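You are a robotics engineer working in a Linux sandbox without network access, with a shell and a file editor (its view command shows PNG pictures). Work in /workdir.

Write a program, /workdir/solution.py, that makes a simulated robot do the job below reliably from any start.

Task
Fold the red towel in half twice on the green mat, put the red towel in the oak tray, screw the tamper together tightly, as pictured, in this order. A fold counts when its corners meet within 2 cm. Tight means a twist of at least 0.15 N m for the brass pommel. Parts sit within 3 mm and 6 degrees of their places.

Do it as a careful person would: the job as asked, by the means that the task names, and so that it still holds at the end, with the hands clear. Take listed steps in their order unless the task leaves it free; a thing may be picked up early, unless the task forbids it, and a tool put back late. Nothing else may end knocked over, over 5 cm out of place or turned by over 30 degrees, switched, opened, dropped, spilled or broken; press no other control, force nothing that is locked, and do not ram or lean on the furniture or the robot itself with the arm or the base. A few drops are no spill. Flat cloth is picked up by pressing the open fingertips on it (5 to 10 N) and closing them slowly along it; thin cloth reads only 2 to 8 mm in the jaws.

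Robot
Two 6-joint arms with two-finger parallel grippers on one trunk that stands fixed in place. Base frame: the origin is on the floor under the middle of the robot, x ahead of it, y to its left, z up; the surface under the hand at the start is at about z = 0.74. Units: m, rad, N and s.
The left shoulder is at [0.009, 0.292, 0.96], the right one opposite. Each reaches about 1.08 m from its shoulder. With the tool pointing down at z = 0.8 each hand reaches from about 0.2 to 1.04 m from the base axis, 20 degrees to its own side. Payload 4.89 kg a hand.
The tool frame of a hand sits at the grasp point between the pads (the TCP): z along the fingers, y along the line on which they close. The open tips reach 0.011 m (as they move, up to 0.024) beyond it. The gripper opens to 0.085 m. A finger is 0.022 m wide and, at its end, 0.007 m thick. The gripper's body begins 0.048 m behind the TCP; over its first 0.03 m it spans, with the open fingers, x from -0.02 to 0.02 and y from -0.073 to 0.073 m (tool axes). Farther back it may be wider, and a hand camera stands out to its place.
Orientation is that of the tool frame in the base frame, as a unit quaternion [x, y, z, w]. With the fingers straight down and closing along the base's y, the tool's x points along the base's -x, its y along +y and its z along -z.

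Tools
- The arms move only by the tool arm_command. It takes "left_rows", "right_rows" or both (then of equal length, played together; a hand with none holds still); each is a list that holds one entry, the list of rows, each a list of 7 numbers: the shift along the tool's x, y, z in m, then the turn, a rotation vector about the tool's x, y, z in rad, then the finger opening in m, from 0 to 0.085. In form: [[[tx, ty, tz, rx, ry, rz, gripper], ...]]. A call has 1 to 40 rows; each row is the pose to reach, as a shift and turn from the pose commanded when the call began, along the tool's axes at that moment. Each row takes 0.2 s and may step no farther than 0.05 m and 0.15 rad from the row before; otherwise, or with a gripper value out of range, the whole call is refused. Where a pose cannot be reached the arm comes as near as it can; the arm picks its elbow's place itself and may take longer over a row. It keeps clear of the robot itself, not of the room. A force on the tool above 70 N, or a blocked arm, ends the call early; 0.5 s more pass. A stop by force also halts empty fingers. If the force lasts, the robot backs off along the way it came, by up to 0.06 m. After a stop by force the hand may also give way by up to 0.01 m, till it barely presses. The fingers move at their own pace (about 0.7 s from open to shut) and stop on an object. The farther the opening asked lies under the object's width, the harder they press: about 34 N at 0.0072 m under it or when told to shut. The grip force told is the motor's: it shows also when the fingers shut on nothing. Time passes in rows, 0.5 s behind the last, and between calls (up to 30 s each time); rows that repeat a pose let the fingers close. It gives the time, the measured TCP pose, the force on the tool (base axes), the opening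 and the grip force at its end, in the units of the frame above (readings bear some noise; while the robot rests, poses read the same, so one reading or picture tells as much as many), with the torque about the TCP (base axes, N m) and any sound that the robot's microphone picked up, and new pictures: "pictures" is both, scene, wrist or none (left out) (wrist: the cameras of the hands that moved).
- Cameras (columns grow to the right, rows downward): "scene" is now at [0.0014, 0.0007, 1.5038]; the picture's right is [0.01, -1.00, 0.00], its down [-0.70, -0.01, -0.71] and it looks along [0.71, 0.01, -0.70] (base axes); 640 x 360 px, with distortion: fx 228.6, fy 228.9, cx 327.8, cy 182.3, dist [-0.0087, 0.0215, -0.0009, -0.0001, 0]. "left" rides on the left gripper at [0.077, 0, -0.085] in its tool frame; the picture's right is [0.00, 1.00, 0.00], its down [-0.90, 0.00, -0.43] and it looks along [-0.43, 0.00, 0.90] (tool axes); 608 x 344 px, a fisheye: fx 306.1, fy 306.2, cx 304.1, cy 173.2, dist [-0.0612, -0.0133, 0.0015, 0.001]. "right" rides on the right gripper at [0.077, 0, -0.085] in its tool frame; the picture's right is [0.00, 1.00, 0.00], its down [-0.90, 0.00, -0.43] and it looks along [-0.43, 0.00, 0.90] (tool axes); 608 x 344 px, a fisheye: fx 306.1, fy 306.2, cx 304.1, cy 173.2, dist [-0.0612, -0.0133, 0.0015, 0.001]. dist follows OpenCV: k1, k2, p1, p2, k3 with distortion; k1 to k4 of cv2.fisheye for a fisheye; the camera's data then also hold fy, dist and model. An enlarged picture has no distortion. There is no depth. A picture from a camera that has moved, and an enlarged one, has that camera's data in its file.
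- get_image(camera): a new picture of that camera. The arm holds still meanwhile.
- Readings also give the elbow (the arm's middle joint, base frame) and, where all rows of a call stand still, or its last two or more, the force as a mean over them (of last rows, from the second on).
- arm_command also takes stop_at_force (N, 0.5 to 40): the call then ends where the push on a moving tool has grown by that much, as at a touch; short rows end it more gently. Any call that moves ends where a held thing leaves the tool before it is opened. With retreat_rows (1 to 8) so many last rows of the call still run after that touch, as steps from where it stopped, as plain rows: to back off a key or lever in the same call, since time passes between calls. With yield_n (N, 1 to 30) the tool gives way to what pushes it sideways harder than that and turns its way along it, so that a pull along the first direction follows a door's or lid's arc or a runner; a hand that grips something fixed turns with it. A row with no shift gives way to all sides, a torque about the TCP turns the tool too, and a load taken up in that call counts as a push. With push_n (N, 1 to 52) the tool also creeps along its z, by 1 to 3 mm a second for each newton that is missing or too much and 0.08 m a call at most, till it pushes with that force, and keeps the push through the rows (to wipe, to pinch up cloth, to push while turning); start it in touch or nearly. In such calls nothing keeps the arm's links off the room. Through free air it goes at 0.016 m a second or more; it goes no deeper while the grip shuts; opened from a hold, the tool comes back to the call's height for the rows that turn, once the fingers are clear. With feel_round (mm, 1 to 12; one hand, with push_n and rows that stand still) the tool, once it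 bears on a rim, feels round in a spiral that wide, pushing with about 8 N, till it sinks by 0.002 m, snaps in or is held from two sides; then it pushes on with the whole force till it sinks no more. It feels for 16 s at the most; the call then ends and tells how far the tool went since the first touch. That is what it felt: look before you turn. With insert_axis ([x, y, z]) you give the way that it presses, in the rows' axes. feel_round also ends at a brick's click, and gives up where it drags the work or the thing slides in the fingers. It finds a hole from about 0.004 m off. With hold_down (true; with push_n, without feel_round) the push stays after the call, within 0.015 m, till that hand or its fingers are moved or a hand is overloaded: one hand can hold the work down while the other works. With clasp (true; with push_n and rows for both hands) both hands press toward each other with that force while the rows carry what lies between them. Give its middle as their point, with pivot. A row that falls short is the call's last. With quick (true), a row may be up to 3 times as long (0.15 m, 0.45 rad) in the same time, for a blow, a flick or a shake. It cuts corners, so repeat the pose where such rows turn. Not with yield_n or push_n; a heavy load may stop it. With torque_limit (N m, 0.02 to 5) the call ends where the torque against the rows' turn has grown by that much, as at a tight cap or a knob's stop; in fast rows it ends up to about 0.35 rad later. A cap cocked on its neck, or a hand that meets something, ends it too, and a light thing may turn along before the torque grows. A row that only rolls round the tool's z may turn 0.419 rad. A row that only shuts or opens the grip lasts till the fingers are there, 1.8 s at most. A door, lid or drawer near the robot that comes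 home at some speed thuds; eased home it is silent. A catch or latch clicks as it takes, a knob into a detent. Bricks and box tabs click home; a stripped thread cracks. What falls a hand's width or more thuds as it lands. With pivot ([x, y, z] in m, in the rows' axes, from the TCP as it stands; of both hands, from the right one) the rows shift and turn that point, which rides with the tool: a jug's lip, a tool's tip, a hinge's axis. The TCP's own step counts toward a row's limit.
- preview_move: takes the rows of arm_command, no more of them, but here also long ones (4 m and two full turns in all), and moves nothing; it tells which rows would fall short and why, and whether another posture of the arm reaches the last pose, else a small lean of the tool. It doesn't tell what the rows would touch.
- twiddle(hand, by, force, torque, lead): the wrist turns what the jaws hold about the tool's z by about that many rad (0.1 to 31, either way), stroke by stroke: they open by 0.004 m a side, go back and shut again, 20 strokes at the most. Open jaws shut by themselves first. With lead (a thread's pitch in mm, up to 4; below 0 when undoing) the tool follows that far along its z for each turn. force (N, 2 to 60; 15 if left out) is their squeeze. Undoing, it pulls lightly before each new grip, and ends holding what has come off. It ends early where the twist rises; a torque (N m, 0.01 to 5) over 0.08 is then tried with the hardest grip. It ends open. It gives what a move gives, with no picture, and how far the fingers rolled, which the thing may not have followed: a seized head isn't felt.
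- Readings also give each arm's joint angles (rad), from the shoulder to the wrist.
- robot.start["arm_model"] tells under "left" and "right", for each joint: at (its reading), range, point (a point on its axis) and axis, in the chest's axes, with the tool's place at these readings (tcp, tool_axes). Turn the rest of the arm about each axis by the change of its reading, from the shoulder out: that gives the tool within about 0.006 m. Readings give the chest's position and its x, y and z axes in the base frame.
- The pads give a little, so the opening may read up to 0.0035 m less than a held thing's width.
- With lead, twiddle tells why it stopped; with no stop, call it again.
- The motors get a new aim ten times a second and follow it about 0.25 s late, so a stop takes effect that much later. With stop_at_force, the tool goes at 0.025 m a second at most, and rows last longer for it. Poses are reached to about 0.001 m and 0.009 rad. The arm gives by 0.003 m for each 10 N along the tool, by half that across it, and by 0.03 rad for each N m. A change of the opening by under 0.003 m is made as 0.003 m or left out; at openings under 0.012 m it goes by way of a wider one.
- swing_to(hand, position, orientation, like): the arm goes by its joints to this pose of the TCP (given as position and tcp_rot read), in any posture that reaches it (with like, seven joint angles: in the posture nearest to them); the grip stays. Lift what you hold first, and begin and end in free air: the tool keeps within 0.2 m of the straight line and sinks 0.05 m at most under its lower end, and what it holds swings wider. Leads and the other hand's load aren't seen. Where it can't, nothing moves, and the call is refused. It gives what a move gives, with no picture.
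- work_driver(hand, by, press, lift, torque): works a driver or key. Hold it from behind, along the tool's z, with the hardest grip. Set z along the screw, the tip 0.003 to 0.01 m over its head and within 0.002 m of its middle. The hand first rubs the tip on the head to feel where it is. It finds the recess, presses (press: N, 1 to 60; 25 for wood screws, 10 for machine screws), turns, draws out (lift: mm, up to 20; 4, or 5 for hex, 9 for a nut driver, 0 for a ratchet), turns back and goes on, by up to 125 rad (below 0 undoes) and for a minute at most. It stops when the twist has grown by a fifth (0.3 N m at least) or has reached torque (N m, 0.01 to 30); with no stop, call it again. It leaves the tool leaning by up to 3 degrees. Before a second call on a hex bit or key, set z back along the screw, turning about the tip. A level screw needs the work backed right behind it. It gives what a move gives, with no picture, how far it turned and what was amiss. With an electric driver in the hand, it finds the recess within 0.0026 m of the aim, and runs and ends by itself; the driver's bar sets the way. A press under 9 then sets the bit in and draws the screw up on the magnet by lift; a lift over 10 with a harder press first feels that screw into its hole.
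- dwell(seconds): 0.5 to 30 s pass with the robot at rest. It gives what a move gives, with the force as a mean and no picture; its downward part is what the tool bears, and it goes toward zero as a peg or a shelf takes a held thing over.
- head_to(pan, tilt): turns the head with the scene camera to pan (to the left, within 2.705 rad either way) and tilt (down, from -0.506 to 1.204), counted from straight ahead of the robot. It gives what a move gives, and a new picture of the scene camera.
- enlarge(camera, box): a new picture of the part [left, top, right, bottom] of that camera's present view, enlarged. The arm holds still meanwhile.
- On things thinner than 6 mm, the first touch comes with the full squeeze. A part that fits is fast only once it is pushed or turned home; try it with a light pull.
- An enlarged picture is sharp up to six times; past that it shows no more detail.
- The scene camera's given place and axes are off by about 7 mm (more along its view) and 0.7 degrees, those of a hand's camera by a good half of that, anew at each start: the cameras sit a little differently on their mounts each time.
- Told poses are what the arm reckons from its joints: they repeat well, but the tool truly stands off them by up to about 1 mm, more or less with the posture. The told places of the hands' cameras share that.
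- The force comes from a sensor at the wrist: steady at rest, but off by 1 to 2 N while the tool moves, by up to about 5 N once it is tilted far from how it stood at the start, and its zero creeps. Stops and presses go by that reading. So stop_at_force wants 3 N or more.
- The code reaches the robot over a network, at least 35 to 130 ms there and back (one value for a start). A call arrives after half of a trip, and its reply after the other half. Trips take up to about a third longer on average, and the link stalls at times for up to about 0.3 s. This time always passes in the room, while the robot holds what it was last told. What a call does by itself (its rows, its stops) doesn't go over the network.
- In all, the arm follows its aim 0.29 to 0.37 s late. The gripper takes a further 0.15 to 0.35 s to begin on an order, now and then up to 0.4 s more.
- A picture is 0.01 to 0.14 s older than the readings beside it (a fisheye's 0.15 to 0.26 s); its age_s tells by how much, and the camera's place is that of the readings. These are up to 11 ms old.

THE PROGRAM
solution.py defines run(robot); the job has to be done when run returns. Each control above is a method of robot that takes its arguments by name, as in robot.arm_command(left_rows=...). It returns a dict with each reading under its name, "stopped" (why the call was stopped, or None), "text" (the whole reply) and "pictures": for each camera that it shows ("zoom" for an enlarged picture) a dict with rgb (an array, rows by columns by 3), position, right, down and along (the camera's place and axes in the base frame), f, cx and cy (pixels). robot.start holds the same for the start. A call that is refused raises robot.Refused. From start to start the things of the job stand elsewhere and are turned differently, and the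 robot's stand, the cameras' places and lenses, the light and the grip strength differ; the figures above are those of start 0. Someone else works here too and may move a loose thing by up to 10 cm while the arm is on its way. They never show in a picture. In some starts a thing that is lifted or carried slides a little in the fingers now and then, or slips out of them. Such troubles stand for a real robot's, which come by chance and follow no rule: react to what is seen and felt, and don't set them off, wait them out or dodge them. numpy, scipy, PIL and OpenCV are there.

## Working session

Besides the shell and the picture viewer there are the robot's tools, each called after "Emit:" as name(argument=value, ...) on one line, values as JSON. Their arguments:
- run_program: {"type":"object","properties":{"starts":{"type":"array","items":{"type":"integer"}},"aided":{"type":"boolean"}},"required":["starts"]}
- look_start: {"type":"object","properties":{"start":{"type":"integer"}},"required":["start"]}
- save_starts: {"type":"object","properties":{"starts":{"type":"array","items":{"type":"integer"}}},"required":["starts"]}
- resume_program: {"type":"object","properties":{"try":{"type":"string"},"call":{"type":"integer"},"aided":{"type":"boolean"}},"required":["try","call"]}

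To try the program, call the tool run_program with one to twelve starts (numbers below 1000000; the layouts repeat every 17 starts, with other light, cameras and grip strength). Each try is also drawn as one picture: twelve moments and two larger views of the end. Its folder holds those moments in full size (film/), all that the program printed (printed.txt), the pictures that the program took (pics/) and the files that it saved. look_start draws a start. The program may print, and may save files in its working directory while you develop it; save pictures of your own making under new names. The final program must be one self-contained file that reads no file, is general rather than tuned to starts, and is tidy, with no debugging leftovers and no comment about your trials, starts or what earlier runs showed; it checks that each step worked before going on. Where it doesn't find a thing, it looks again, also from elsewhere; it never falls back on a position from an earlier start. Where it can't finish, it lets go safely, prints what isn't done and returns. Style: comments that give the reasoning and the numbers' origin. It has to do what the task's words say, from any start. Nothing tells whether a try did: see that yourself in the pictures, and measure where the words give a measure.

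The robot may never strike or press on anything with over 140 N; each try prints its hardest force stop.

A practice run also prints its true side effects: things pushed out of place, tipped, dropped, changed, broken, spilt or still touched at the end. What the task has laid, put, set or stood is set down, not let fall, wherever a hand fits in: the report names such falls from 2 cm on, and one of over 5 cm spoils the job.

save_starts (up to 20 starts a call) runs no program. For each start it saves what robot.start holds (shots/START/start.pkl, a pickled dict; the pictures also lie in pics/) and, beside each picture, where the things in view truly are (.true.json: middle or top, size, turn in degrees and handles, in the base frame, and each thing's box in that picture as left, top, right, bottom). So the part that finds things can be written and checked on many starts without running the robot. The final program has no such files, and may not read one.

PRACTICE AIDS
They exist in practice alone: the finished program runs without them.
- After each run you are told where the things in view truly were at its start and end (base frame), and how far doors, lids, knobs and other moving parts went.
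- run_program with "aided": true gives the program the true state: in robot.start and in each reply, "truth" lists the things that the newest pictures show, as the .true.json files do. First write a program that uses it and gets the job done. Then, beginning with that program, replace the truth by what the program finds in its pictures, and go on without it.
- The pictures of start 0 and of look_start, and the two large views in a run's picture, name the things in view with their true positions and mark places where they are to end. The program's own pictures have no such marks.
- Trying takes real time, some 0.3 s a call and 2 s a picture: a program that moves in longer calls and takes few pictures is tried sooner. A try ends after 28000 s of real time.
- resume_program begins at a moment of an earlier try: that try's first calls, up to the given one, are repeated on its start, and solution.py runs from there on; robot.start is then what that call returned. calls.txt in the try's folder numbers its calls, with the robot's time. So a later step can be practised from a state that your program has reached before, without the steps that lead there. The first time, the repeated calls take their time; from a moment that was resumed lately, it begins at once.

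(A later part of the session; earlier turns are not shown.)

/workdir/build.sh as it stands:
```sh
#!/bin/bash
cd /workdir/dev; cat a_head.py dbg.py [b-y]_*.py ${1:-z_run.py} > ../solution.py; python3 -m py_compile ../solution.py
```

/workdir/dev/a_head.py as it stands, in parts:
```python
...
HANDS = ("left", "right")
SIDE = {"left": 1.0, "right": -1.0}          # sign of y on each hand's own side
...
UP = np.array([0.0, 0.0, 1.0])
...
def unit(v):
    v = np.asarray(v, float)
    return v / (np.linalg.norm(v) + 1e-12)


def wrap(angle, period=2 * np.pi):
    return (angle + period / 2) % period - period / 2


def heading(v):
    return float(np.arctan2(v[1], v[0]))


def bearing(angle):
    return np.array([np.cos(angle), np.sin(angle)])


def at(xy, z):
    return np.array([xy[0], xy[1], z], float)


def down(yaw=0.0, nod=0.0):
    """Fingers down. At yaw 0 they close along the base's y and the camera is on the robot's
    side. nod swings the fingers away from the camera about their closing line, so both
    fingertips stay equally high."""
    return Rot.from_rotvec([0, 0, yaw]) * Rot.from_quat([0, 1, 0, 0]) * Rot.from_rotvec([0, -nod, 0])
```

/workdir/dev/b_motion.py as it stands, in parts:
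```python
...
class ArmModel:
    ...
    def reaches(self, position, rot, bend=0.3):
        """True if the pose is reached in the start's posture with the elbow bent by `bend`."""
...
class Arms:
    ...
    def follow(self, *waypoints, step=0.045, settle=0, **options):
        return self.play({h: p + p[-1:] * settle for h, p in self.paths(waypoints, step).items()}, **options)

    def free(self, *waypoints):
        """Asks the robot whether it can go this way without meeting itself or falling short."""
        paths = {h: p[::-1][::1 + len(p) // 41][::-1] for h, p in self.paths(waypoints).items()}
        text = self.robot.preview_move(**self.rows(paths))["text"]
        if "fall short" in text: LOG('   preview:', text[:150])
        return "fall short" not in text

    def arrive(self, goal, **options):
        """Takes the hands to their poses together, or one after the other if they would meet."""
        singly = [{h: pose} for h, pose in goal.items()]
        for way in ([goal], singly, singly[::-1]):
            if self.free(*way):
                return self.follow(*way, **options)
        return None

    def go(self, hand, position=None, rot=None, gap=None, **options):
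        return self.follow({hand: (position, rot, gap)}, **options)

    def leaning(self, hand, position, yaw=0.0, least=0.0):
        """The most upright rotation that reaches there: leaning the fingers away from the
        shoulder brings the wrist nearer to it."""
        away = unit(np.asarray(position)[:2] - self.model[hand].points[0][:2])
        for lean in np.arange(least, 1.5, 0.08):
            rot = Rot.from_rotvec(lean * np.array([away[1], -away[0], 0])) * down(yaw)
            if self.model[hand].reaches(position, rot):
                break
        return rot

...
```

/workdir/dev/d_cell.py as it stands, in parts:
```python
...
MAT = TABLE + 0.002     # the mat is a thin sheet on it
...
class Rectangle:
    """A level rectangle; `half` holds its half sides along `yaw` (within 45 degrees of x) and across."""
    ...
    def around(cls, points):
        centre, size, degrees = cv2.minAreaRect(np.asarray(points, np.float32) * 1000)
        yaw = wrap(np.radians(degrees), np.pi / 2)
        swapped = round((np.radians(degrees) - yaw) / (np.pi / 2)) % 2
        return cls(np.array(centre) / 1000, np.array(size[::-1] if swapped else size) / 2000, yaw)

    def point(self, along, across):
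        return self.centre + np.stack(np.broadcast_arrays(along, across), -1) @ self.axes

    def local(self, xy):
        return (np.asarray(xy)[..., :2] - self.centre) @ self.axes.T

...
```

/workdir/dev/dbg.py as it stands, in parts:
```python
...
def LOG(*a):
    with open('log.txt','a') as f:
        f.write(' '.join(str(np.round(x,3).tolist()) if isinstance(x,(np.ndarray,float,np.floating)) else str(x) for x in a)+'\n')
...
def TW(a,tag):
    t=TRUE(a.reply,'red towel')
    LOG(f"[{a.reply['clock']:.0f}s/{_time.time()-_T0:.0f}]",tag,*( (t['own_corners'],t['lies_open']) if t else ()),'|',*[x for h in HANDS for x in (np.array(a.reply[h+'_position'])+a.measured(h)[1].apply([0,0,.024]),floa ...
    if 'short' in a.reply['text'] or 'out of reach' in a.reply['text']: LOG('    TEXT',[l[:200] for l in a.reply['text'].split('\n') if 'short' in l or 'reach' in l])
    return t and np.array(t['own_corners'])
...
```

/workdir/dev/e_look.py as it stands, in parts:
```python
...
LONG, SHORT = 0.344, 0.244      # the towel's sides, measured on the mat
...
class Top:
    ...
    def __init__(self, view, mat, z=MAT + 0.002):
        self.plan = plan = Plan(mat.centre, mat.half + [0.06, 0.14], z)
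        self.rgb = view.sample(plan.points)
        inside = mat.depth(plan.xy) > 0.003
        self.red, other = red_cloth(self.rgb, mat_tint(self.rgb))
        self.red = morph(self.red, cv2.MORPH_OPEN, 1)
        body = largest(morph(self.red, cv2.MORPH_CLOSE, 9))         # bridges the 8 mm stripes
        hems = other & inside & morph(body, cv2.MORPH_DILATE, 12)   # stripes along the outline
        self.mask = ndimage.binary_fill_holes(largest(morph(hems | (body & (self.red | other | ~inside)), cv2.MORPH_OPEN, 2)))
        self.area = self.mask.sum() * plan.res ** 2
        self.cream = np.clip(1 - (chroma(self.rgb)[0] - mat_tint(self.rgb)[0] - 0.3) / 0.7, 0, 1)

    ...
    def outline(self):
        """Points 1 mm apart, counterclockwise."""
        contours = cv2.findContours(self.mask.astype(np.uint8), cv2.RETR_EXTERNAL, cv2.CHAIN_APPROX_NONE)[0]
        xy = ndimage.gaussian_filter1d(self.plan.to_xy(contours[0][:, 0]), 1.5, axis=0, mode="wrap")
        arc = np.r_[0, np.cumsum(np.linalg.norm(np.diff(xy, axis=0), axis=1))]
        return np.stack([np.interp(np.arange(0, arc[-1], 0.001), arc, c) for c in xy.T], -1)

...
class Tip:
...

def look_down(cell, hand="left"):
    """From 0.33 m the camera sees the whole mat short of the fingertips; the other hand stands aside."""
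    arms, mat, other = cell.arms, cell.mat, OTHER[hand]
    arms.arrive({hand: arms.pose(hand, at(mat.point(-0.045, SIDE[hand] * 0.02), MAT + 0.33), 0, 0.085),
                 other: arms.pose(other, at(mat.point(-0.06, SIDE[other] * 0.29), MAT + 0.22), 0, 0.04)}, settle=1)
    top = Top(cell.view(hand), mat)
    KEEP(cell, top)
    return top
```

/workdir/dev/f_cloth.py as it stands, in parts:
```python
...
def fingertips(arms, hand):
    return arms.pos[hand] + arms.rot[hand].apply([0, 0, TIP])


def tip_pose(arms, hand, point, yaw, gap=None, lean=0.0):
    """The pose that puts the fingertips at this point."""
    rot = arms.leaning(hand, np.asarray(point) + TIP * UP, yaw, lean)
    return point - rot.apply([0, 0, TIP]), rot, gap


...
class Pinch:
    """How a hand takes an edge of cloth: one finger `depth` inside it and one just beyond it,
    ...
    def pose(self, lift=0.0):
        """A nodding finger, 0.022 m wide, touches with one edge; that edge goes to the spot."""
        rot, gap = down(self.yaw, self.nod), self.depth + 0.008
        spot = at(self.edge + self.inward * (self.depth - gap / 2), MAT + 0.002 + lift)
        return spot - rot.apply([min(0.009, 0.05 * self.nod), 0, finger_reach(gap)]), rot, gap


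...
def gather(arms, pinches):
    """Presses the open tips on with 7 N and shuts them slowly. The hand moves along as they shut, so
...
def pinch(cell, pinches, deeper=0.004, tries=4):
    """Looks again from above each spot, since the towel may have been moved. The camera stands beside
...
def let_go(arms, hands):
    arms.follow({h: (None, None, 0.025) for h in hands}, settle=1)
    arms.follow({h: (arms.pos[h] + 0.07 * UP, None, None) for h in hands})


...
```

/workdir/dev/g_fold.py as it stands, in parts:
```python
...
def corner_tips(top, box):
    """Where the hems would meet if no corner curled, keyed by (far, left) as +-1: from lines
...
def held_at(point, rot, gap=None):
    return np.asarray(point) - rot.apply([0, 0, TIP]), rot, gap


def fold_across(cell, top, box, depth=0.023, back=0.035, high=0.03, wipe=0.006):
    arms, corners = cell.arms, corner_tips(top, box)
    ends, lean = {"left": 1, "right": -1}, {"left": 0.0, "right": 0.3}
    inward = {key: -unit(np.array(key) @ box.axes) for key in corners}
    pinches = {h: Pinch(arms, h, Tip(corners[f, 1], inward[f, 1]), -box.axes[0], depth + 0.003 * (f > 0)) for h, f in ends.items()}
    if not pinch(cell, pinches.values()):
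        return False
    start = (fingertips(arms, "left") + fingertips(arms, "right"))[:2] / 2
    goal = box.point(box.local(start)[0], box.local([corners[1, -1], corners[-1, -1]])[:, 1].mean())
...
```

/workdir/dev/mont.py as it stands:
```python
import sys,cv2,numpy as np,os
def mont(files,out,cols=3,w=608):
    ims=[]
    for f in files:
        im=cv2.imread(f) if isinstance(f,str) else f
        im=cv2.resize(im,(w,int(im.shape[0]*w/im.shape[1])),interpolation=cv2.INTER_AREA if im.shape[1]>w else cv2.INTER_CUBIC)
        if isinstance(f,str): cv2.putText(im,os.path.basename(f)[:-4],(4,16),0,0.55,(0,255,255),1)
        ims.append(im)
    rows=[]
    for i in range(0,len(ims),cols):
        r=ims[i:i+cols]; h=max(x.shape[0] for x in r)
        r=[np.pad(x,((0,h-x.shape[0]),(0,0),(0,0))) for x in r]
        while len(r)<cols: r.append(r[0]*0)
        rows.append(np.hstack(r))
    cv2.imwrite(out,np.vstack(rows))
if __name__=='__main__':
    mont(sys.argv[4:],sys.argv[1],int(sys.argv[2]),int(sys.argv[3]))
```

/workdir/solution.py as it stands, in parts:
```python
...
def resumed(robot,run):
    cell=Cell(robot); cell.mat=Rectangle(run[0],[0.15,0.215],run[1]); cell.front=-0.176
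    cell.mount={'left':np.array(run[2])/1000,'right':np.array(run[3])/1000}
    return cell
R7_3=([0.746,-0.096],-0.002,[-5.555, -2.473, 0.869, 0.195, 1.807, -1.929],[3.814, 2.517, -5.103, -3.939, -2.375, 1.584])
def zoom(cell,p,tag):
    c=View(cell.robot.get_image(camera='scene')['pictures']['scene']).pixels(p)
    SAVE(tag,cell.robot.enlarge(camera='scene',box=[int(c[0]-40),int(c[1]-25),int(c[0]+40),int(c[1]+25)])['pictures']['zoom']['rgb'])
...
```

Emit:
resume_program(try="runs/007_start3", call=28, aided=true)

```text
start 3: the program ran to its end; ended at 99 s after 23 calls; force stops 0; side effects: none; picture: runs/028_start3/film.png
truly, at the start (base frame, m): red towel middle [0.783, -0.088, 0.763], its own corners [[0.728, -0.098, 0.743], [0.813, -0.185, 0.749], [0.817, -0.104, 0.795], [0.804, 0.027, 0.743]], 25% lying open; green mat top [0.745, -0.095, 0.742], turned -90.0 degrees; towel tray top [0.723, 0.239, 0.746], turned -91.0 degrees; tamping disc middle [1.057, -0.33, 0.777], turned -48.0 degrees; blue levelling collar middle [0.655, -0.357, 0.745], turned 100.0 degrees; walnut tamper grip middle [0.827, -0.474, 0.758], turned -178.0 degrees; brass pommel middle [0.758, -0.362, 0.749], turned -57.0 degrees; new seal middle [0.675, -0.503, 0.745], turned -90.0 degrees; brass crown disc middle [0.655, -0.581, 0.745], turned -90.0 degrees; knurled nut middle [0.655, -0.653, 0.748], turned -90.0 degrees; cracked seal middle [0.76, -0.503, 0.745], turned -90.0 degrees; oak tray middle [0.723, 0.239, 0.754], turned -91.0 degrees; yellow tray middle [0.72, -0.76, 0.751], turned -90.0 degrees
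truly, at the end (base frame, m): red towel middle [0.755, -0.191, 0.745], its own corners [[0.878, -0.272, 0.76], [0.869, -0.258, 0.747], [0.636, -0.274, 0.743], [0.646, -0.273, 0.753]], 49% lying open; green mat top [0.745, -0.095, 0.742], turned -90.0 degrees; towel tray top [0.723, 0.239, 0.746], turned -91.0 degrees; tamping disc middle [1.057, -0.33, 0.777], turned -48.0 degrees; blue levelling collar middle [0.655, -0.357, 0.745], turned 100.0 degrees; walnut tamper grip middle [0.827, -0.474, 0.758], turned -178.0 degrees; brass pommel middle [0.758, -0.362, 0.749], turned -57.0 degrees; new seal middle [0.675, -0.503, 0.745], turned -90.0 degrees; cracked seal middle [0.76, -0.503, 0.745], turned -90.0 degrees; brass crown disc middle [0.655, -0.581, 0.745], turned -90.0 degrees; knurled nut middle [0.655, -0.653, 0.748], turned -90.0 degrees; leaflet middle [1.039, -0.028, 0.873], turned -91.0 degrees; yellow tray middle [0.72, -0.76, 0.751], turned -90.0 degrees; leaflet middle [1.009, -0.67, 0.873], turned -90.0 degrees
```

Emit:
resume_program(try="runs/007_start3", call=28, aided=true)

```text
start 3: the program ran to its end; ended at 90 s after 18 calls; force stops 0; side effects: none; picture: runs/029_start3/film.png
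truly, at the start (base frame, m): red towel middle [0.783, -0.088, 0.763], its own corners [[0.728, -0.098, 0.743], [0.813, -0.185, 0.749], [0.817, -0.104, 0.795], [0.804, 0.027, 0.743]], 25% lying open; green mat top [0.745, -0.095, 0.742], turned -90.0 degrees; towel tray top [0.723, 0.239, 0.746], turned -91.0 degrees; tamping disc middle [1.057, -0.33, 0.777], turned -48.0 degrees; blue levelling collar middle [0.655, -0.357, 0.745], turned 100.0 degrees; walnut tamper grip middle [0.827, -0.474, 0.758], turned -178.0 degrees; brass pommel middle [0.758, -0.362, 0.749], turned -57.0 degrees; new seal middle [0.675, -0.503, 0.745], turned -90.0 degrees; brass crown disc middle [0.655, -0.581, 0.745], turned -90.0 degrees; knurled nut middle [0.655, -0.653, 0.748], turned -90.0 degrees; cracked seal middle [0.76, -0.503, 0.745], turned -90.0 degrees; oak tray middle [0.723, 0.239, 0.754], turned -91.0 degrees; yellow tray middle [0.72, -0.76, 0.751], turned -90.0 degrees
truly, at the end (base frame, m): red towel middle [0.748, -0.179, 0.745], its own corners [[0.866, -0.259, 0.748], [0.86, -0.244, 0.747], [0.636, -0.275, 0.743], [0.633, -0.253, 0.753]], 51% lying open; green mat top [0.745, -0.095, 0.742], turned -90.0 degrees; towel tray top [0.723, 0.239, 0.746], turned -91.0 degrees; tamping disc middle [1.057, -0.33, 0.777], turned -48.0 degrees; blue levelling collar middle [0.655, -0.357, 0.745], turned 100.0 degrees; walnut tamper grip middle [0.827, -0.474, 0.758], turned -178.0 degrees; brass pommel middle [0.758, -0.362, 0.749], turned -57.0 degrees; new seal middle [0.675, -0.503, 0.745], turned -90.0 degrees; cracked seal middle [0.76, -0.503, 0.745], turned -90.0 degrees; brass crown disc middle [0.655, -0.581, 0.745], turned -90.0 degrees; knurled nut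 middle [0.655, -0.653, 0.748], turned -90.0 degrees; leaflet middle [1.039, -0.028, 0.873], turned -91.0 degrees; yellow tray middle [0.72, -0.76, 0.751], turned -90.0 degrees; leaflet middle [1.009, -0.67, 0.873], turned -90.0 degrees
```

```bash
cd /workdir; for r in runs/02[89]_start3; do grep -v -e down -e shut $r/log.txt | cut -c1-200; done;  python3 dev/mont.py m.png 2 600 runs/02[89]_start3/d*_z.jpg 
```

```text
[68s/11] look [[0.857, 0.084, 0.757], [0.862, -0.245, 0.754], [0.636, -0.275, 0.743], [0.617, 0.081, 0.743]] 0.97 | [0.702, -0.075, 1.048] 84.8 [0.685, -0.386, 0.939] 39.6  
  refine left [0.87, 0.091] [0.867, 0.089] yaw -0.738 nod 0.0
  refine right [0.619, 0.08] [0.618, 0.079] yaw 0.832 nod 0.0
[77s/50] up [[0.848, 0.075, 0.753], [0.862, -0.245, 0.754], [0.636, -0.275, 0.743], [0.633, 0.066, 0.754]] 0.97 | [0.85, 0.072, 0.755] 0.0 [0.633, 0.064, 0.755] 2.0  
[84s/86] up [[0.844, 0.07, 0.761], [0.862, -0.245, 0.754], [0.636, -0.275, 0.743], [0.633, 0.066, 0.754]] 0.97 | [0.847, 0.068, 0.755] 1.5 [0.633, 0.064, 0.755] 2.0  
[88s/100] taut [[0.852, 0.044, 0.808], [0.862, -0.244, 0.754], [0.636, -0.275, 0.743], [0.63, 0.035, 0.801]] 0.88 | [0.855, 0.044, 0.802] 1.5 [0.627, 0.034, 0.801] 2.0 STOP stopped in row 4 (left hand
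half 0.113 goal [0.756, -0.27]
[91s/121] fold1 [[0.86, -0.228, 0.776], [0.862, -0.245, 0.754], [0.636, -0.275, 0.743], [0.643, -0.24, 0.772]] 0.5 | [0.867, -0.23, 0.772] 1.5 [0.641, -0.241, 0.773] 2.0  
[93s/126] open [[0.875, -0.255, 0.755], [0.862, -0.245, 0.75], [0.636, -0.275, 0.743], [0.641, -0.264, 0.755]] 0.5 | [0.867, -0.23, 0.772] 19.6 [0.641, -0.241, 0.772] 19.6  
[95s/135] wiped [[0.878, -0.272, 0.76], [0.869, -0.258, 0.747], [0.636, -0.274, 0.743], [0.646, -0.273, 0.753]] 0.49 | [0.875, -0.271, 0.773] 19.6 [0.643, -0.28, 0.749] 20.1 STOP stopped in row 8 (lef
    TEXT ['left hand out of reach, approached as far as the arm can: row 8 (row 8: joint 3 at its end (1 is at the shoulder); short by 0.005 m and 0.087 rad)']
[96s/139] free [[0.878, -0.272, 0.76], [0.869, -0.258, 0.747], [0.636, -0.274, 0.743], [0.646, -0.273, 0.753]] 0.49 | [0.875, -0.27, 0.843] 19.6 [0.643, -0.279, 0.819] 20.1  
[99s/144] look [[0.878, -0.272, 0.76], [0.869, -0.258, 0.747], [0.636, -0.274, 0.743], [0.646, -0.273, 0.753]] 0.49 | [0.701, -0.075, 1.048] 85.2 [0.686, -0.386, 0.937] 39.9  
[68s/8] look [[0.857, 0.084, 0.757], [0.862, -0.245, 0.754], [0.636, -0.275, 0.743], [0.617, 0.081, 0.743]] 0.97 | [0.702, -0.075, 1.048] 84.8 [0.685, -0.386, 0.939] 39.6  
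  refine left [0.87, 0.091] [0.867, 0.089] yaw -0.738 nod 0.0
  refine right [0.619, 0.08] [0.617, 0.08] yaw 0.832 nod 0.0
[77s/33] up [[0.847, 0.073, 0.758], [0.862, -0.245, 0.754], [0.636, -0.275, 0.743], [0.632, 0.066, 0.753]] 0.97 | [0.849, 0.072, 0.755] 1.5 [0.633, 0.065, 0.755] 2.0  
[80s/51] taut [[0.853, 0.044, 0.805], [0.862, -0.245, 0.754], [0.636, -0.275, 0.743], [0.631, 0.036, 0.801]] 0.88 | [0.855, 0.045, 0.801] 1.5 [0.63, 0.035, 0.803] 2.0 STOP stopped in row 4 (left hand)
half 0.112 goal [0.757, -0.27]
[84s/66] fold1 [[0.862, -0.214, 0.795], [0.862, -0.245, 0.754], [0.636, -0.275, 0.743], [0.643, -0.225, 0.791]] 0.51 | [0.865, -0.215, 0.793] 1.5 [0.641, -0.226, 0.793] 1.5  
[86s/73] open [[0.866, -0.259, 0.748], [0.86, -0.244, 0.747], [0.636, -0.275, 0.743], [0.633, -0.253, 0.753]] 0.51 | [0.866, -0.215, 0.793] 19.6 [0.642, -0.225, 0.791] 19.6  
[87s/75] free [[0.866, -0.259, 0.748], [0.86, -0.244, 0.747], [0.636, -0.275, 0.743], [0.633, -0.253, 0.753]] 0.51 | [0.866, -0.215, 0.862] 19.6 [0.643, -0.226, 0.861] 20.1  
[90s/81] look [[0.866, -0.259, 0.748], [0.86, -0.244, 0.747], [0.636, -0.275, 0.743], [0.633, -0.253, 0.753]] 0.51 | [0.702, -0.076, 1.049] 85.2 [0.685, -0.386, 0.939] 39.9  
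```

View /workdir/m.png

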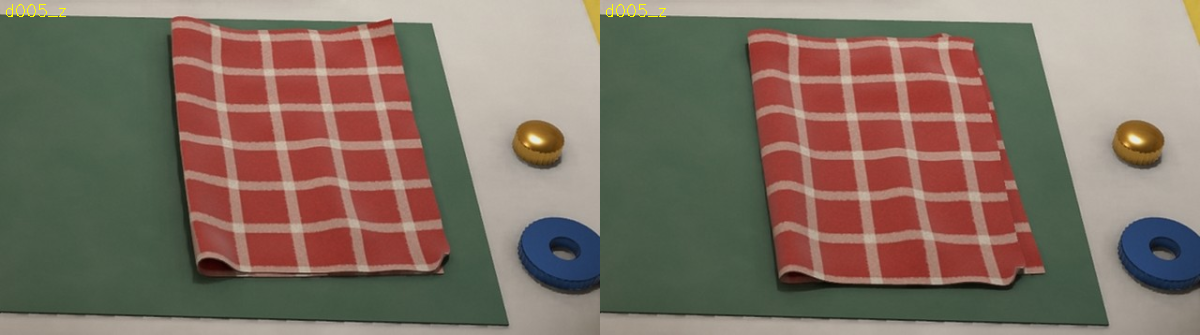

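```bash
cd /workdir/dev; python3 - <<'E'
s=open('g_fold.py').read()
a=s.index('def fold_across')
s=s[:a]+'''def fold_across(cell, top, box, depth=0.023, back=0.03, high=0.03):
    arms, corners = cell.arms, corner_tips(top, box)
    ends, lean = {"left": 1, "right": -1}, {"left": 0.0, "right": 0.3}
    inward = {key: -unit(np.array(key) @ box.axes) for key in corners}
    pinches = {h: Pinch(arms, h, Tip(corners[f, 1], inward[f, 1]), -box.axes[0], depth + 0.004 * (f > 0)) for h, f in ends.items()}
    if not pinch(cell, pinches.values()):
        return False
    start = (fingertips(arms, "left") + fingertips(arms, "right"))[:2] / 2
    goal = box.point(box.local(start)[0], box.local([corners[1, -1], corners[-1, -1]])[:, 1].mean())
    skew = wrap(heading(corners[1, -1] - corners[-1, -1]) - box.yaw)

    def hands(short, half, height, gap=None):
        yaw = box.yaw + skew * (1 - short / LONG)
        return {h: tip_pose(arms, h, at(goal + short * box.axes[1] + f * half * bearing(yaw), MAT + height), yaw, gap, lean[h])
                for h, f in ends.items()}

    arms.follow(hands(0.31, 0.106, 0.06), step=0.03)
    arms.follow(hands(0.31, 0.125, 0.06), step=0.005, stop_at_force=3)
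    TW(arms, 'taut')
    half = np.linalg.norm(fingertips(arms, "left") - fingertips(arms, "right")) / 2 - 0.001
    LOG('half', half, 'goal', goal)
    path = [hands(short, half, height) for short, height in ((0.25, 0.12), (0.17, 0.145), (0.115, 0.125), (back + 0.02, high + 0.025), (back, high))]
    arms.follow(*path, step=0.03, settle=1)
    TW(arms, 'fold1')
    let_go(arms, HANDS)
    TW(arms, 'free')
    return True


def drag_to_edge(cell, top, box, overhang=0.025):
    arms, corners = cell.arms, corner_tips(top, box)
    spot = corners[-1, 1] + 0.016 * box.axes[0]
    grip = Pinch(arms, "left", Tip(spot, -box.axes[1]), -box.axes[0], 0.035)
    arms.arrive({"left": grip.pose(0.05)})
    gather(arms, [grip])
    way = unit(fingertips(arms, "left")[:2] - box.centre)
    near = cell.mat.local((corners[-1, 1] + corners[-1, -1]) / 2)[0]
    shift = way * (cell.front - overhang - near) / (way @ cell.mat.axes[0])
    LOG('drag', shift, near)
    arms.go("left", arms.pos["left"] + at(shift, -0.008), step=0.015, settle=1)
    TW(arms, 'dragged')
    let_go(arms, ["left"])


def pitched(cell, hand, pitch, toe=0.0):
    """Fingers ahead and `pitch` below level, one above the other, camera outward."""
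    turn = Rot.from_rotvec(cell.mat.yaw * UP) * Rot.from_rotvec([0, pitch - np.pi / 2, 0])
    return turn * Rot.from_rotvec([-SIDE[hand] * toe, 0, 0]) * down(-SIDE[hand] * np.pi / 2)


def fold_forward(cell, top, box, back=0.04, high=0.03, last=1.75):
    arms, mat, corners = cell.arms, cell.mat, corner_tips(top, box)
    near = {h: mat.local(corners[-1, SIDE[h]]) for h in HANDS}
    far = {h: mat.local(corners[1, SIDE[h]]) for h in HANDS}
    LOG('near', near, 'far', far)
    across = {h: near[h][1] - SIDE[h] * 0.014 for h in HANDS}

    def hands(along, height, pitch, gap=None, k=0.0):
        return {h: held_at(at(mat.point(along + k * (far[h][0] - along), across[h] + k * (far[h][1] - near[h][1])), MAT + height),
                           pitched(cell, h, pitch, 0.15), gap) for h in HANDS}

    tip = cell.front - 0.005
    arms.arrive(hands(tip - 0.06, 0.12, 0.3, 0.045))
    LOG('free', arms.free(hands(tip - 0.05, 0.018, 0.3), hands(tip, 0.004, 0.3)))
    arms.follow(hands(tip - 0.05, 0.018, 0.3), hands(tip, 0.004, 0.3), step=0.03, settle=1, pictures="wrist")
    TW(arms, 'in')
    arms.follow(hands(tip, 0.004, 0.3, 0), settle=1)
    TW(arms, 'shut')
    span = np.mean([far[h][0] for h in HANDS]) - tip
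    path = [hands(tip, height, pitch, k=1 - short / span) for short, height, pitch in
            ((span - 0.01, 0.035, 0.5), (0.18, 0.07, 0.9), (0.13, 0.09, 1.35), (0.085, 0.08, last - 0.1), (back + 0.015, high + 0.02, last), (back, high, last))]
    LOG('free', arms.free(*path))
    arms.follow(*path, step=0.03, settle=1, pictures="wrist")
    TW(arms, 'fold2')
    let_go(arms, HANDS)
    TW(arms, 'free')
'''
open('g_fold.py','w').write(s)
E
cat > exp4.txt <<'E'

def seen(cell):
    top=look_down(cell); box=Rectangle.around(top.outline()); LOG('box',box.centre,box.half*2,box.yaw); return top,box
def run(robot):
    cell=resumed(robot,R7_3); LOG(cell.arms.model['left'].limits)
    fold_across(cell,*seen(cell))
    drag_to_edge(cell,*seen(cell))
    top,box=seen(cell)
    zoom(cell,at(box.centre,MAT),'z')
    fold_forward(cell,top,box)
    top,box=seen(cell)
    zoom(cell,at(box.centre,MAT),'z')
E
sed -i 's/mat.half + \[0.06, 0.14\]/mat.half + [0.08, 0.14]/' e_look.py
cat x_common.txt exp4.txt > zz.txt; cd ..; ./build.sh zz.txt
```

```text
(no output)
```

Emit:
resume_program(try="runs/007_start3", call=28, aided=true)

```text
start 3: the program ran to its end; ended at 129 s after 48 calls; force stops 0; side effects: none; picture: runs/030_start3/film.png
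truly, at the start (base frame, m): red towel middle [0.783, -0.088, 0.763], its own corners [[0.728, -0.098, 0.743], [0.813, -0.185, 0.749], [0.817, -0.104, 0.795], [0.804, 0.027, 0.743]], 25% lying open; green mat top [0.745, -0.095, 0.742], turned -90.0 degrees; towel tray top [0.723, 0.239, 0.746], turned -91.0 degrees; tamping disc middle [1.057, -0.33, 0.777], turned -48.0 degrees; blue levelling collar middle [0.655, -0.357, 0.745], turned 100.0 degrees; walnut tamper grip middle [0.827, -0.474, 0.758], turned -178.0 degrees; brass pommel middle [0.758, -0.362, 0.749], turned -57.0 degrees; new seal middle [0.675, -0.503, 0.745], turned -90.0 degrees; brass crown disc middle [0.655, -0.581, 0.745], turned -90.0 degrees; knurled nut middle [0.655, -0.653, 0.748], turned -90.0 degrees; cracked seal middle [0.76, -0.503, 0.745], turned -90.0 degrees; oak tray middle [0.723, 0.239, 0.754], turned -91.0 degrees; yellow tray middle [0.72, -0.76, 0.751], turned -90.0 degrees
truly, at the end (base frame, m): red towel middle [0.677, -0.158, 0.745], its own corners [[0.796, -0.151, 0.75], [0.798, -0.215, 0.755], [0.569, -0.257, 0.741], [0.565, -0.189, 0.745]], 47% lying open; green mat top [0.745, -0.095, 0.742], turned -90.0 degrees; towel tray top [0.723, 0.239, 0.746], turned -91.0 degrees; tamping disc middle [1.057, -0.33, 0.777], turned -48.0 degrees; blue levelling collar middle [0.655, -0.357, 0.745], turned 100.0 degrees; walnut tamper grip middle [0.827, -0.474, 0.758], turned -178.0 degrees; brass pommel middle [0.758, -0.362, 0.749], turned -57.0 degrees; new seal middle [0.675, -0.503, 0.745], turned -90.0 degrees; cracked seal middle [0.76, -0.503, 0.745], turned -90.0 degrees; brass crown disc middle [0.655, -0.581, 0.745], turned -90.0 degrees; knurled nut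 middle [0.655, -0.653, 0.748], turned -90.0 degrees; leaflet middle [1.039, -0.028, 0.873], turned -91.0 degrees; yellow tray middle [0.72, -0.76, 0.751], turned -90.0 degrees; leaflet middle [1.009, -0.67, 0.873], turned -90.0 degrees
```

```bash
cd /workdir; r=runs/030_start3; cut -c1-220 $r/log.txt;  python3 dev/mont.py m.png 3 500 $(ls $r/k*png | tail -3) $r/d*_z.jpg $(ls $r/pics/*_right.png | tail -2|head -1)
```

```text
[[-2.967, 2.967], [-1.658, 1.955], [0.035, 2.862], [-1.152, 4.765], [-2.967, 2.967], [-3.054, 3.054]]
[68s/7] look [[0.857, 0.084, 0.757], [0.862, -0.245, 0.754], [0.636, -0.275, 0.743], [0.617, 0.081, 0.743]] 0.97 | [0.702, -0.075, 1.048] 84.8 [0.685, -0.386, 0.939] 39.6  
box [0.749, -0.092] [0.255, 0.362] 0.047
  refine left [0.87, 0.091] [0.866, 0.089] yaw -0.738 nod 0.0
  refine right [0.619, 0.08] [0.617, 0.079] yaw 0.832 nod 0.0
[73s/18] down [[0.86, 0.083, 0.755], [0.862, -0.245, 0.754], [0.636, -0.275, 0.743], [0.617, 0.081, 0.743]] 0.97 | [0.859, 0.083, 0.744] 35.2 [0.623, 0.074, 0.744] 30.8  
[76s/37] shut [[0.848, 0.073, 0.743], [0.862, -0.245, 0.754], [0.636, -0.275, 0.743], [0.632, 0.067, 0.742]] 0.97 | [0.85, 0.072, 0.744] 0.0 [0.632, 0.066, 0.744] 2.0  
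[77s/41] up [[0.848, 0.075, 0.754], [0.862, -0.245, 0.754], [0.636, -0.275, 0.743], [0.633, 0.065, 0.753]] 0.97 | [0.848, 0.072, 0.755] 0.0 [0.633, 0.064, 0.754] 2.0 STOP stopped in row 2 (left hand): the held thing left
[80s/53] down [[0.856, 0.08, 0.758], [0.862, -0.245, 0.754], [0.636, -0.275, 0.743], [0.633, 0.065, 0.753]] 0.97 | [0.858, 0.08, 0.744] 38.8 [0.634, 0.064, 0.754] 2.0  
[83s/71] shut [[0.846, 0.069, 0.76], [0.862, -0.245, 0.754], [0.636, -0.275, 0.743], [0.633, 0.065, 0.753]] 0.97 | [0.848, 0.068, 0.744] 1.5 [0.633, 0.064, 0.754] 2.0  
[84s/78] up [[0.844, 0.068, 0.771], [0.862, -0.245, 0.754], [0.636, -0.275, 0.743], [0.633, 0.065, 0.753]] 0.97 | [0.846, 0.067, 0.755] 1.5 [0.634, 0.064, 0.754] 2.0  
[87s/93] taut [[0.85, 0.044, 0.818], [0.862, -0.245, 0.754], [0.636, -0.273, 0.743], [0.631, 0.035, 0.801]] 0.86 | [0.852, 0.045, 0.802] 1.5 [0.63, 0.034, 0.803] 2.0 STOP stopped in row 4 (left hand): the force on the to
half 0.111 goal [0.756, -0.27]
[91s/112] fold1 [[0.855, -0.228, 0.784], [0.862, -0.245, 0.754], [0.636, -0.273, 0.743], [0.644, -0.246, 0.771]] 0.47 | [0.864, -0.234, 0.771] 1.5 [0.642, -0.247, 0.772] 2.0  
[94s/131] free [[0.88, -0.187, 0.748], [0.864, -0.244, 0.754], [0.636, -0.273, 0.743], [0.648, -0.214, 0.747]] 0.47 | [0.865, -0.233, 0.841] 24.8 [0.641, -0.247, 0.841] 24.8  
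[97s/138] look [[0.88, -0.187, 0.748], [0.864, -0.244, 0.754], [0.636, -0.273, 0.743], [0.648, -0.214, 0.747]] 0.47 | [0.702, -0.076, 1.049] 85.2 [0.684, -0.385, 0.938] 39.9  
box [0.76, -0.185] [0.261, 0.168] 0.05
[100s/148] down [[0.88, -0.187, 0.748], [0.864, -0.244, 0.754], [0.636, -0.273, 0.743], [0.648, -0.214, 0.747]] 0.47 | [0.643, -0.121, 0.744] 42.8 [0.684, -0.385, 0.938] 39.9  
[104s/167] shut [[0.874, -0.182, 0.749], [0.863, -0.243, 0.754], [0.636, -0.273, 0.743], [0.645, -0.206, 0.747]] 0.44 | [0.645, -0.14, 0.744] 4.8 [0.684, -0.385, 0.938] 39.9  
[106s/178] up [[0.873, -0.182, 0.749], [0.863, -0.243, 0.754], [0.636, -0.274, 0.743], [0.644, -0.208, 0.747]] 0.44 | [0.644, -0.141, 0.756] 2.4 [0.684, -0.385, 0.938] 39.9  
drag [-0.086, 0.033] -0.115
[108s/190] dragged [[0.796, -0.151, 0.75], [0.797, -0.215, 0.755], [0.569, -0.257, 0.741], [0.564, -0.19, 0.745]] 0.47 | [0.558, -0.108, 0.749] 2.4 [0.684, -0.385, 0.938] 39.9  
[113s/210] look [[0.796, -0.151, 0.75], [0.798, -0.215, 0.755], [0.569, -0.257, 0.741], [0.565, -0.191, 0.745]] 0.47 | [0.701, -0.076, 1.049] 85.2 [0.685, -0.386, 0.938] 39.9  
box [0.685, -0.162] [0.248, 0.171] 0.12
near {'left': array([-0.17181915, -0.0007228 ]), 'right': array([-0.17526397, -0.16281302])} far {'left': array([0.0419265 , 0.03291483]), 'right': array([ 0.07317822, -0.13543689])}
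   preview: right hand would fall short: row 14 (row 14: joint 4 at its end (1 is at the shoulder); short by 0.013 m and 0.105 rad; another posture of the arm rea
   preview: right hand would fall short: row 28 (row 28: joint 4 at its end (1 is at the shoulder); short by 0.013 m and 0.105 rad; another posture of the arm rea
   preview: left hand would fall short: row 21, 22, 23, 24, 25, 26, 27, 28 (row 21: the arm would meet the other arm; short by 0.011 m and 0.07 rad; another postu
   preview: right hand would fall short: row 13, 14, 15, 16 (row 13: joint 4 at its end (1 is at the shoulder); short by 0.014 m and 0.087 rad; another posture of
free False
[117s/225] in [[0.796, -0.151, 0.75], [0.798, -0.215, 0.755], [0.569, -0.257, 0.741], [0.565, -0.191, 0.745]] 0.47 | [0.529, -0.106, 0.781] 85.2 [0.537, -0.263, 0.781] 39.9  SHORT
    TEXT ['right hand out of reach, approached as far as the arm can: row 13 (row 13: joint 4 at its end (1 is at the shoulder); short by 0.014 m and 0.087 rad)']
[119s/230] shut [[0.796, -0.151, 0.75], [0.798, -0.215, 0.755], [0.569, -0.257, 0.741], [0.565, -0.19, 0.745]] 0.47 | [0.547, -0.108, 0.763] 0.0 [0.541, -0.261, 0.779] 0.0  SHORT
    TEXT ['right hand out of reach, approached as far as the arm can: row 1 (row 1: joint 4 at its end (1 is at the shoulder); short by 0.021 m and 0.105 rad)']
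free True
[123s/242] fold2 [[0.796, -0.151, 0.75], [0.798, -0.215, 0.755], [0.569, -0.257, 0.741], [0.565, -0.189, 0.745]] 0.47 | [0.75, -0.083, 0.772] 0.0 [0.776, -0.222, 0.772] 0.0  
[125s/246] free [[0.796, -0.151, 0.75], [0.798, -0.215, 0.755], [0.569, -0.257, 0.741], [0.565, -0.189, 0.745]] 0.47 | [0.751, -0.083, 0.843] 24.8 [0.776, -0.222, 0.842] 24.8  
[129s/253] look [[0.796, -0.151, 0.75], [0.798, -0.215, 0.755], [0.569, -0.257, 0.741], [0.565, -0.189, 0.745]] 0.47 | [0.7, -0.076, 1.048] 85.2 [0.685, -0.386, 0.938] 39.9  
box [0.684, -0.162] [0.248, 0.171] 0.129
```

View /workdir/m.png

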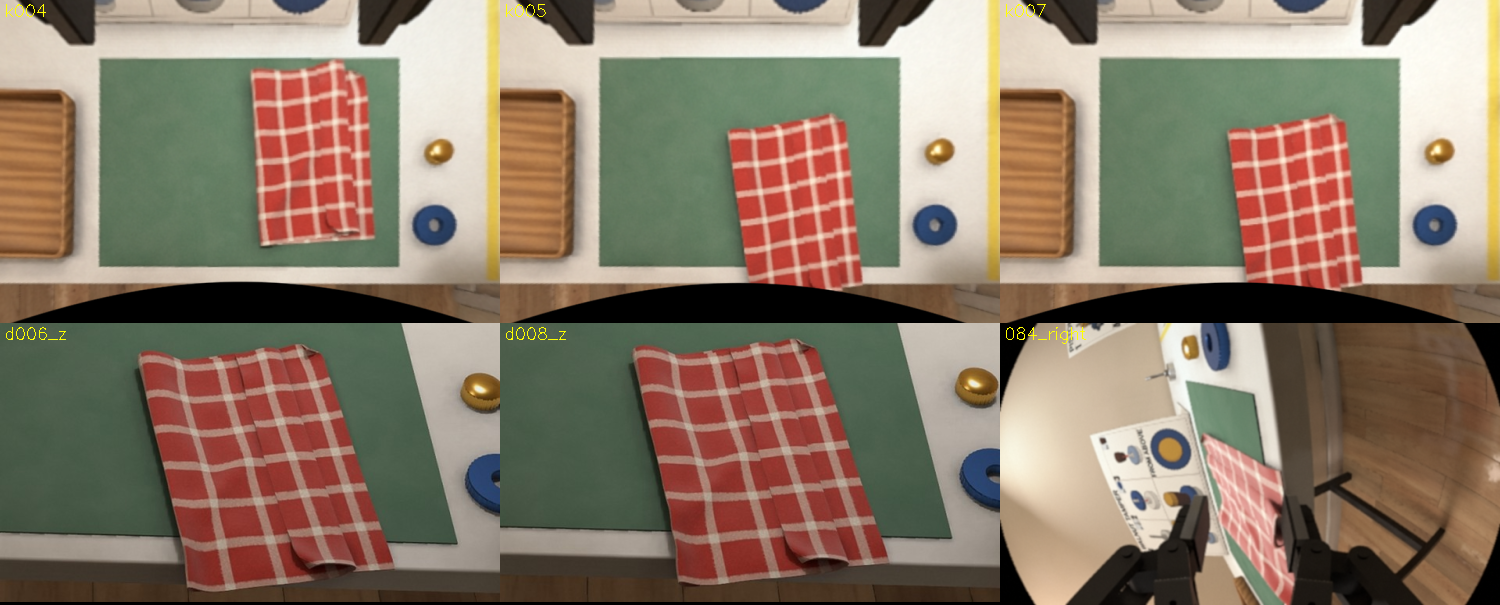

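```bash
cd /workdir/dev; python3 - <<'E'
s=open('g_fold.py').read()
s=s.replace("back=0.03, high=0.03):\n    arms, corners","back=0.042, high=0.048):\n    arms, corners")
s=s.replace('''    TW(arms, 'fold1')
    let_go(arms, HANDS)
''','''    TW(arms, 'fold1')
    arms.follow(hands(back, half, high, 0.02), hands(back - 0.03, half, high - 0.015), hands(back - 0.035, half, 0.1), step=0.02)
''')
a=s.index('def drag_to_edge')
s=s[:a]+'''def drag_to_edge(cell, top, box, overhang=0.027):
    arms, corners = cell.arms, corner_tips(top, box)
    spot = corners[-1, 1] + 0.016 * box.axes[0]
    grip = Pinch(arms, "left", Tip(spot, -box.axes[1]), -box.axes[0], 0.032)
    arms.arrive({"left": grip.pose(0.05)})
    gather(arms, [grip])
    near = cell.mat.local((corners[-1, 1] + corners[-1, -1]) / 2)[0]
    way = bearing(heading(fingertips(arms, "left")[:2] - box.centre) - 0.15 - np.clip(2.5 * (box.yaw - cell.mat.yaw), -0.35, 0.35))
    shift = way * (cell.front - overhang - near) / (way @ cell.mat.axes[0])
    LOG('drag', shift, near)
    arms.go("left", arms.pos["left"] + at(shift, -0.008), step=0.015, settle=1)
    TW(arms, 'dragged')
    let_go(arms, ["left"])


def pitched(cell, hand, pitch, toe=0.0):
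    """Fingers ahead and `pitch` below level, one above the other, camera outward."""
    turn = Rot.from_rotvec(cell.mat.yaw * UP) * Rot.from_rotvec([0, pitch - np.pi / 2, 0])
    return turn * Rot.from_rotvec([-SIDE[hand] * toe, 0, 0]) * down(-SIDE[hand] * np.pi / 2)


def fold_forward(cell, top, box, back=0.045, high=0.035, last=1.8):
    arms, mat, corners = cell.arms, cell.mat, corner_tips(top, box)
    near = {h: mat.local(corners[-1, SIDE[h]]) for h in HANDS}
    far = {h: mat.local(corners[1, SIDE[h]]) for h in HANDS}
    LOG('near', near, 'far', far)
    grip = {h: np.array([min(cell.front - 0.005, near[h][0] + 0.02), near[h][1] - SIDE[h] * 0.014]) for h in HANDS}

    def hands(short, height, pitch, gap=None):
        return {h: held_at(at(mat.point(*(grip[h] + (1 - short / 0.225) * (far[h] - near[h]) * [0.225 / SHORT, 1])), MAT + height),
                           pitched(cell, h, pitch, 0.15), gap) for h in HANDS}

    for pitch in np.arange(0.3, 0.9, 0.05):
        way_in = [hands(0.27, 0.1, pitch + 0.3, 0.05), hands(0.265, 0.015, pitch), hands(0.225, 0.002, pitch)]
        if all(arms.model[h].reaches(*pose[:2]) for poses in way_in for h, pose in poses.items()):
            break
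    LOG('pitch', pitch)
    arms.arrive(way_in[0])
    arms.follow(*way_in[1:], step=0.03, settle=1, pictures="wrist")
    TW(arms, 'in')
    arms.follow(hands(0.225, 0.002, pitch, 0), settle=1)
    TW(arms, 'shut')
    path = [hands(*step) for step in
            ((0.215, 0.035, pitch + 0.15), (0.18, 0.07, 0.95), (0.13, 0.09, 1.35), (0.085, 0.08, last - 0.1), (back + 0.015, high + 0.02, last), (back, high, last))]
    LOG('free', arms.free(*path))
    arms.follow(*path, step=0.03, settle=1, pictures="wrist")
    TW(arms, 'fold2')
    arms.follow(hands(back, high, last, 0.022), hands(back - 0.03, high - 0.012, last), hands(back - 0.035, 0.1, last), step=0.02)
    TW(arms, 'free')
'''
open('g_fold.py','w').write(s)
s=open('e_look.py').read()
s=s.replace('def look_down(cell, hand="left"):','def look_down(cell, along=-0.045, hand="left"):').replace("mat.point(-0.045, SIDE[hand] * 0.02)","mat.point(along, SIDE[hand] * 0.02)")
open('e_look.py','w').write(s)
s=open('b_motion.py').read()
s=s.replace("if self.model[hand].reaches(position, rot):","if self.model[hand].reaches(position, rot, 0.4):")
open('b_motion.py','w').write(s)
E
cat > exp4.txt <<'E'

def seen(cell,along=-0.045):
    top=look_down(cell,along); box=Rectangle.around(top.outline()); LOG('box',box.centre,box.half*2,box.yaw); return top,box
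def run(robot):
    cell=resumed(robot,R7_3)
    fold_across(cell,*seen(cell))
    drag_to_edge(cell,*seen(cell))
    top,box=seen(cell,-0.12)
    zoom(cell,at(box.centre,MAT),'z')
    fold_forward(cell,top,box)
    top,box=seen(cell)
    zoom(cell,at(box.centre,MAT),'z')
E
cat x_common.txt exp4.txt > zz.txt; cd ..; ./build.sh zz.txt
```

```text
(no output)
```

Emit:
resume_program(try="runs/007_start3", call=28, aided=true)

```text
start 3: the program ran to its end; ended at 124 s after 40 calls; force stops 0; side effects: none; picture: runs/031_start3/film.png
truly, at the start (base frame, m): red towel middle [0.783, -0.088, 0.763], its own corners [[0.728, -0.098, 0.743], [0.813, -0.185, 0.749], [0.817, -0.104, 0.795], [0.804, 0.027, 0.743]], 25% lying open; green mat top [0.745, -0.095, 0.742], turned -90.0 degrees; towel tray top [0.723, 0.239, 0.746], turned -91.0 degrees; tamping disc middle [1.057, -0.33, 0.777], turned -48.0 degrees; blue levelling collar middle [0.655, -0.357, 0.745], turned 100.0 degrees; walnut tamper grip middle [0.827, -0.474, 0.758], turned -178.0 degrees; brass pommel middle [0.758, -0.362, 0.749], turned -57.0 degrees; new seal middle [0.675, -0.503, 0.745], turned -90.0 degrees; brass crown disc middle [0.655, -0.581, 0.745], turned -90.0 degrees; knurled nut middle [0.655, -0.653, 0.748], turned -90.0 degrees; cracked seal middle [0.76, -0.503, 0.745], turned -90.0 degrees; oak tray middle [0.723, 0.239, 0.754], turned -91.0 degrees; yellow tray middle [0.72, -0.76, 0.751], turned -90.0 degrees
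truly, at the end (base frame, m): red towel middle [0.721, -0.134, 0.751], its own corners [[0.792, -0.226, 0.745], [0.801, -0.202, 0.754], [0.644, -0.177, 0.768], [0.665, -0.141, 0.77]], 30% lying open; green mat top [0.745, -0.095, 0.742], turned -90.0 degrees; towel tray top [0.723, 0.239, 0.746], turned -91.0 degrees; tamping disc middle [1.057, -0.33, 0.777], turned -48.0 degrees; blue levelling collar middle [0.655, -0.357, 0.745], turned 100.0 degrees; walnut tamper grip middle [0.827, -0.474, 0.758], turned -178.0 degrees; brass pommel middle [0.758, -0.362, 0.749], turned -57.0 degrees; new seal middle [0.675, -0.503, 0.745], turned -90.0 degrees; cracked seal middle [0.76, -0.503, 0.745], turned -90.0 degrees; brass crown disc middle [0.655, -0.581, 0.745], turned -90.0 degrees; knurled nut middle [0.655, -0.653, 0.748], turned -90.0 degrees; leaflet middle [1.039, -0.028, 0.873], turned -91.0 degrees; yellow tray middle [0.72, -0.76, 0.751], turned -90.0 degrees; leaflet middle [1.009, -0.67, 0.873], turned -90.0 degrees
```

```bash
cd /workdir; r=runs/031_start3; grep -v -e '] down' -e refine $r/log.txt | cut -c1-200;  python3 dev/mont.py m.png 3 500 $(ls $r/k*png | tail -3) $r/d*_z.jpg $(ls $r/pics/*_right.png | tail -2|head -1)
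```

```text
[68s/9] look [[0.857, 0.084, 0.757], [0.862, -0.245, 0.754], [0.636, -0.275, 0.743], [0.617, 0.081, 0.743]] 0.97 | [0.702, -0.075, 1.048] 84.8 [0.685, -0.386, 0.939] 39.6  
box [0.749, -0.092] [0.255, 0.362] 0.047
[76s/36] shut [[0.849, 0.074, 0.746], [0.862, -0.245, 0.754], [0.636, -0.275, 0.743], [0.632, 0.066, 0.742]] 0.97 | [0.851, 0.073, 0.744] 1.5 [0.632, 0.065, 0.744] 1.5  
[77s/43] up [[0.846, 0.072, 0.758], [0.862, -0.245, 0.754], [0.636, -0.275, 0.743], [0.633, 0.065, 0.753]] 0.97 | [0.849, 0.071, 0.755] 1.5 [0.634, 0.063, 0.755] 2.0  
[81s/70] taut [[0.861, 0.045, 0.804], [0.862, -0.243, 0.754], [0.636, -0.275, 0.743], [0.624, 0.035, 0.801]] 0.87 | [0.864, 0.046, 0.801] 1.5 [0.622, 0.034, 0.803] 2.0 STOP stopped in row 4 (left hand
half 0.12 goal [0.757, -0.27]
[85s/94] fold1 [[0.871, -0.222, 0.791], [0.862, -0.243, 0.754], [0.636, -0.275, 0.743], [0.637, -0.235, 0.789]] 0.49 | [0.874, -0.222, 0.791] 1.5 [0.634, -0.236, 0.79] 2.0  
[87s/103] free [[0.861, -0.272, 0.744], [0.863, -0.244, 0.754], [0.636, -0.275, 0.743], [0.624, -0.259, 0.752]] 0.51 | [0.876, -0.256, 0.842] 19.6 [0.635, -0.271, 0.843] 20.1  
[90s/108] look [[0.861, -0.272, 0.744], [0.863, -0.244, 0.754], [0.636, -0.275, 0.743], [0.624, -0.259, 0.752]] 0.51 | [0.702, -0.076, 1.05] 85.2 [0.685, -0.386, 0.938] 39.9  
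box [0.746, -0.184] [0.266, 0.184] 0.014
[97s/132] shut [[0.858, -0.267, 0.744], [0.862, -0.243, 0.754], [0.637, -0.276, 0.743], [0.621, -0.251, 0.752]] 0.5 | [0.633, -0.126, 0.744] 4.1 [0.685, -0.386, 0.938] 39.9  
[98s/141] up [[0.858, -0.267, 0.744], [0.862, -0.243, 0.754], [0.637, -0.276, 0.743], [0.621, -0.251, 0.752]] 0.49 | [0.633, -0.129, 0.756] 2.4 [0.685, -0.386, 0.938] 39.9  
drag [-0.073, 0.054] -0.13
[101s/153] dragged [[0.793, -0.226, 0.745], [0.801, -0.202, 0.754], [0.579, -0.248, 0.741], [0.552, -0.213, 0.742]] 0.51 | [0.56, -0.074, 0.749] 2.4 [0.685, -0.386, 0.938] 39.9  
[106s/167] look [[0.793, -0.226, 0.745], [0.801, -0.202, 0.754], [0.579, -0.248, 0.741], [0.553, -0.214, 0.742]] 0.51 | [0.627, -0.077, 1.049] 85.2 [0.685, -0.386, 0.938] 39.9  
box [0.681, -0.148] [0.267, 0.183] 0.096
near {'left': array([-0.1924919 ,  0.02038114]), 'right': array([-0.19036629, -0.15435774])} far {'left': array([0.04610959, 0.04996553]), 'right': array([ 0.08081194, -0.13242703])}
pitch 0.5
[112s/181] in [[0.793, -0.226, 0.745], [0.801, -0.202, 0.754], [0.579, -0.248, 0.741], [0.553, -0.214, 0.742]] 0.51 | [0.564, -0.089, 0.745] 50.0 [0.565, -0.236, 0.744] 50.0  
[114s/190] shut [[0.793, -0.226, 0.745], [0.801, -0.202, 0.754], [0.579, -0.248, 0.741], [0.553, -0.214, 0.744]] 0.52 | [0.564, -0.089, 0.745] 2.4 [0.565, -0.236, 0.744] 0.0  
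free True
[118s/220] fold2 [[0.792, -0.226, 0.745], [0.801, -0.202, 0.754], [0.646, -0.182, 0.771], [0.663, -0.145, 0.774]] 0.29 | [0.741, -0.066, 0.777] 2.4 [0.764, -0.22, 0.776] 0.0  
[120s/231] free [[0.792, -0.226, 0.745], [0.801, -0.202, 0.754], [0.644, -0.177, 0.768], [0.665, -0.141, 0.77]] 0.3 | [0.776, -0.062, 0.842] 22.4 [0.804, -0.216, 0.841] 21.9  
[123s/238] look [[0.792, -0.226, 0.745], [0.801, -0.202, 0.754], [0.644, -0.177, 0.768], [0.665, -0.141, 0.77]] 0.3 | [0.701, -0.077, 1.048] 85.2 [0.685, -0.386, 0.938] 39.9  
box [0.725, -0.14] [0.169, 0.196] 0.162
```

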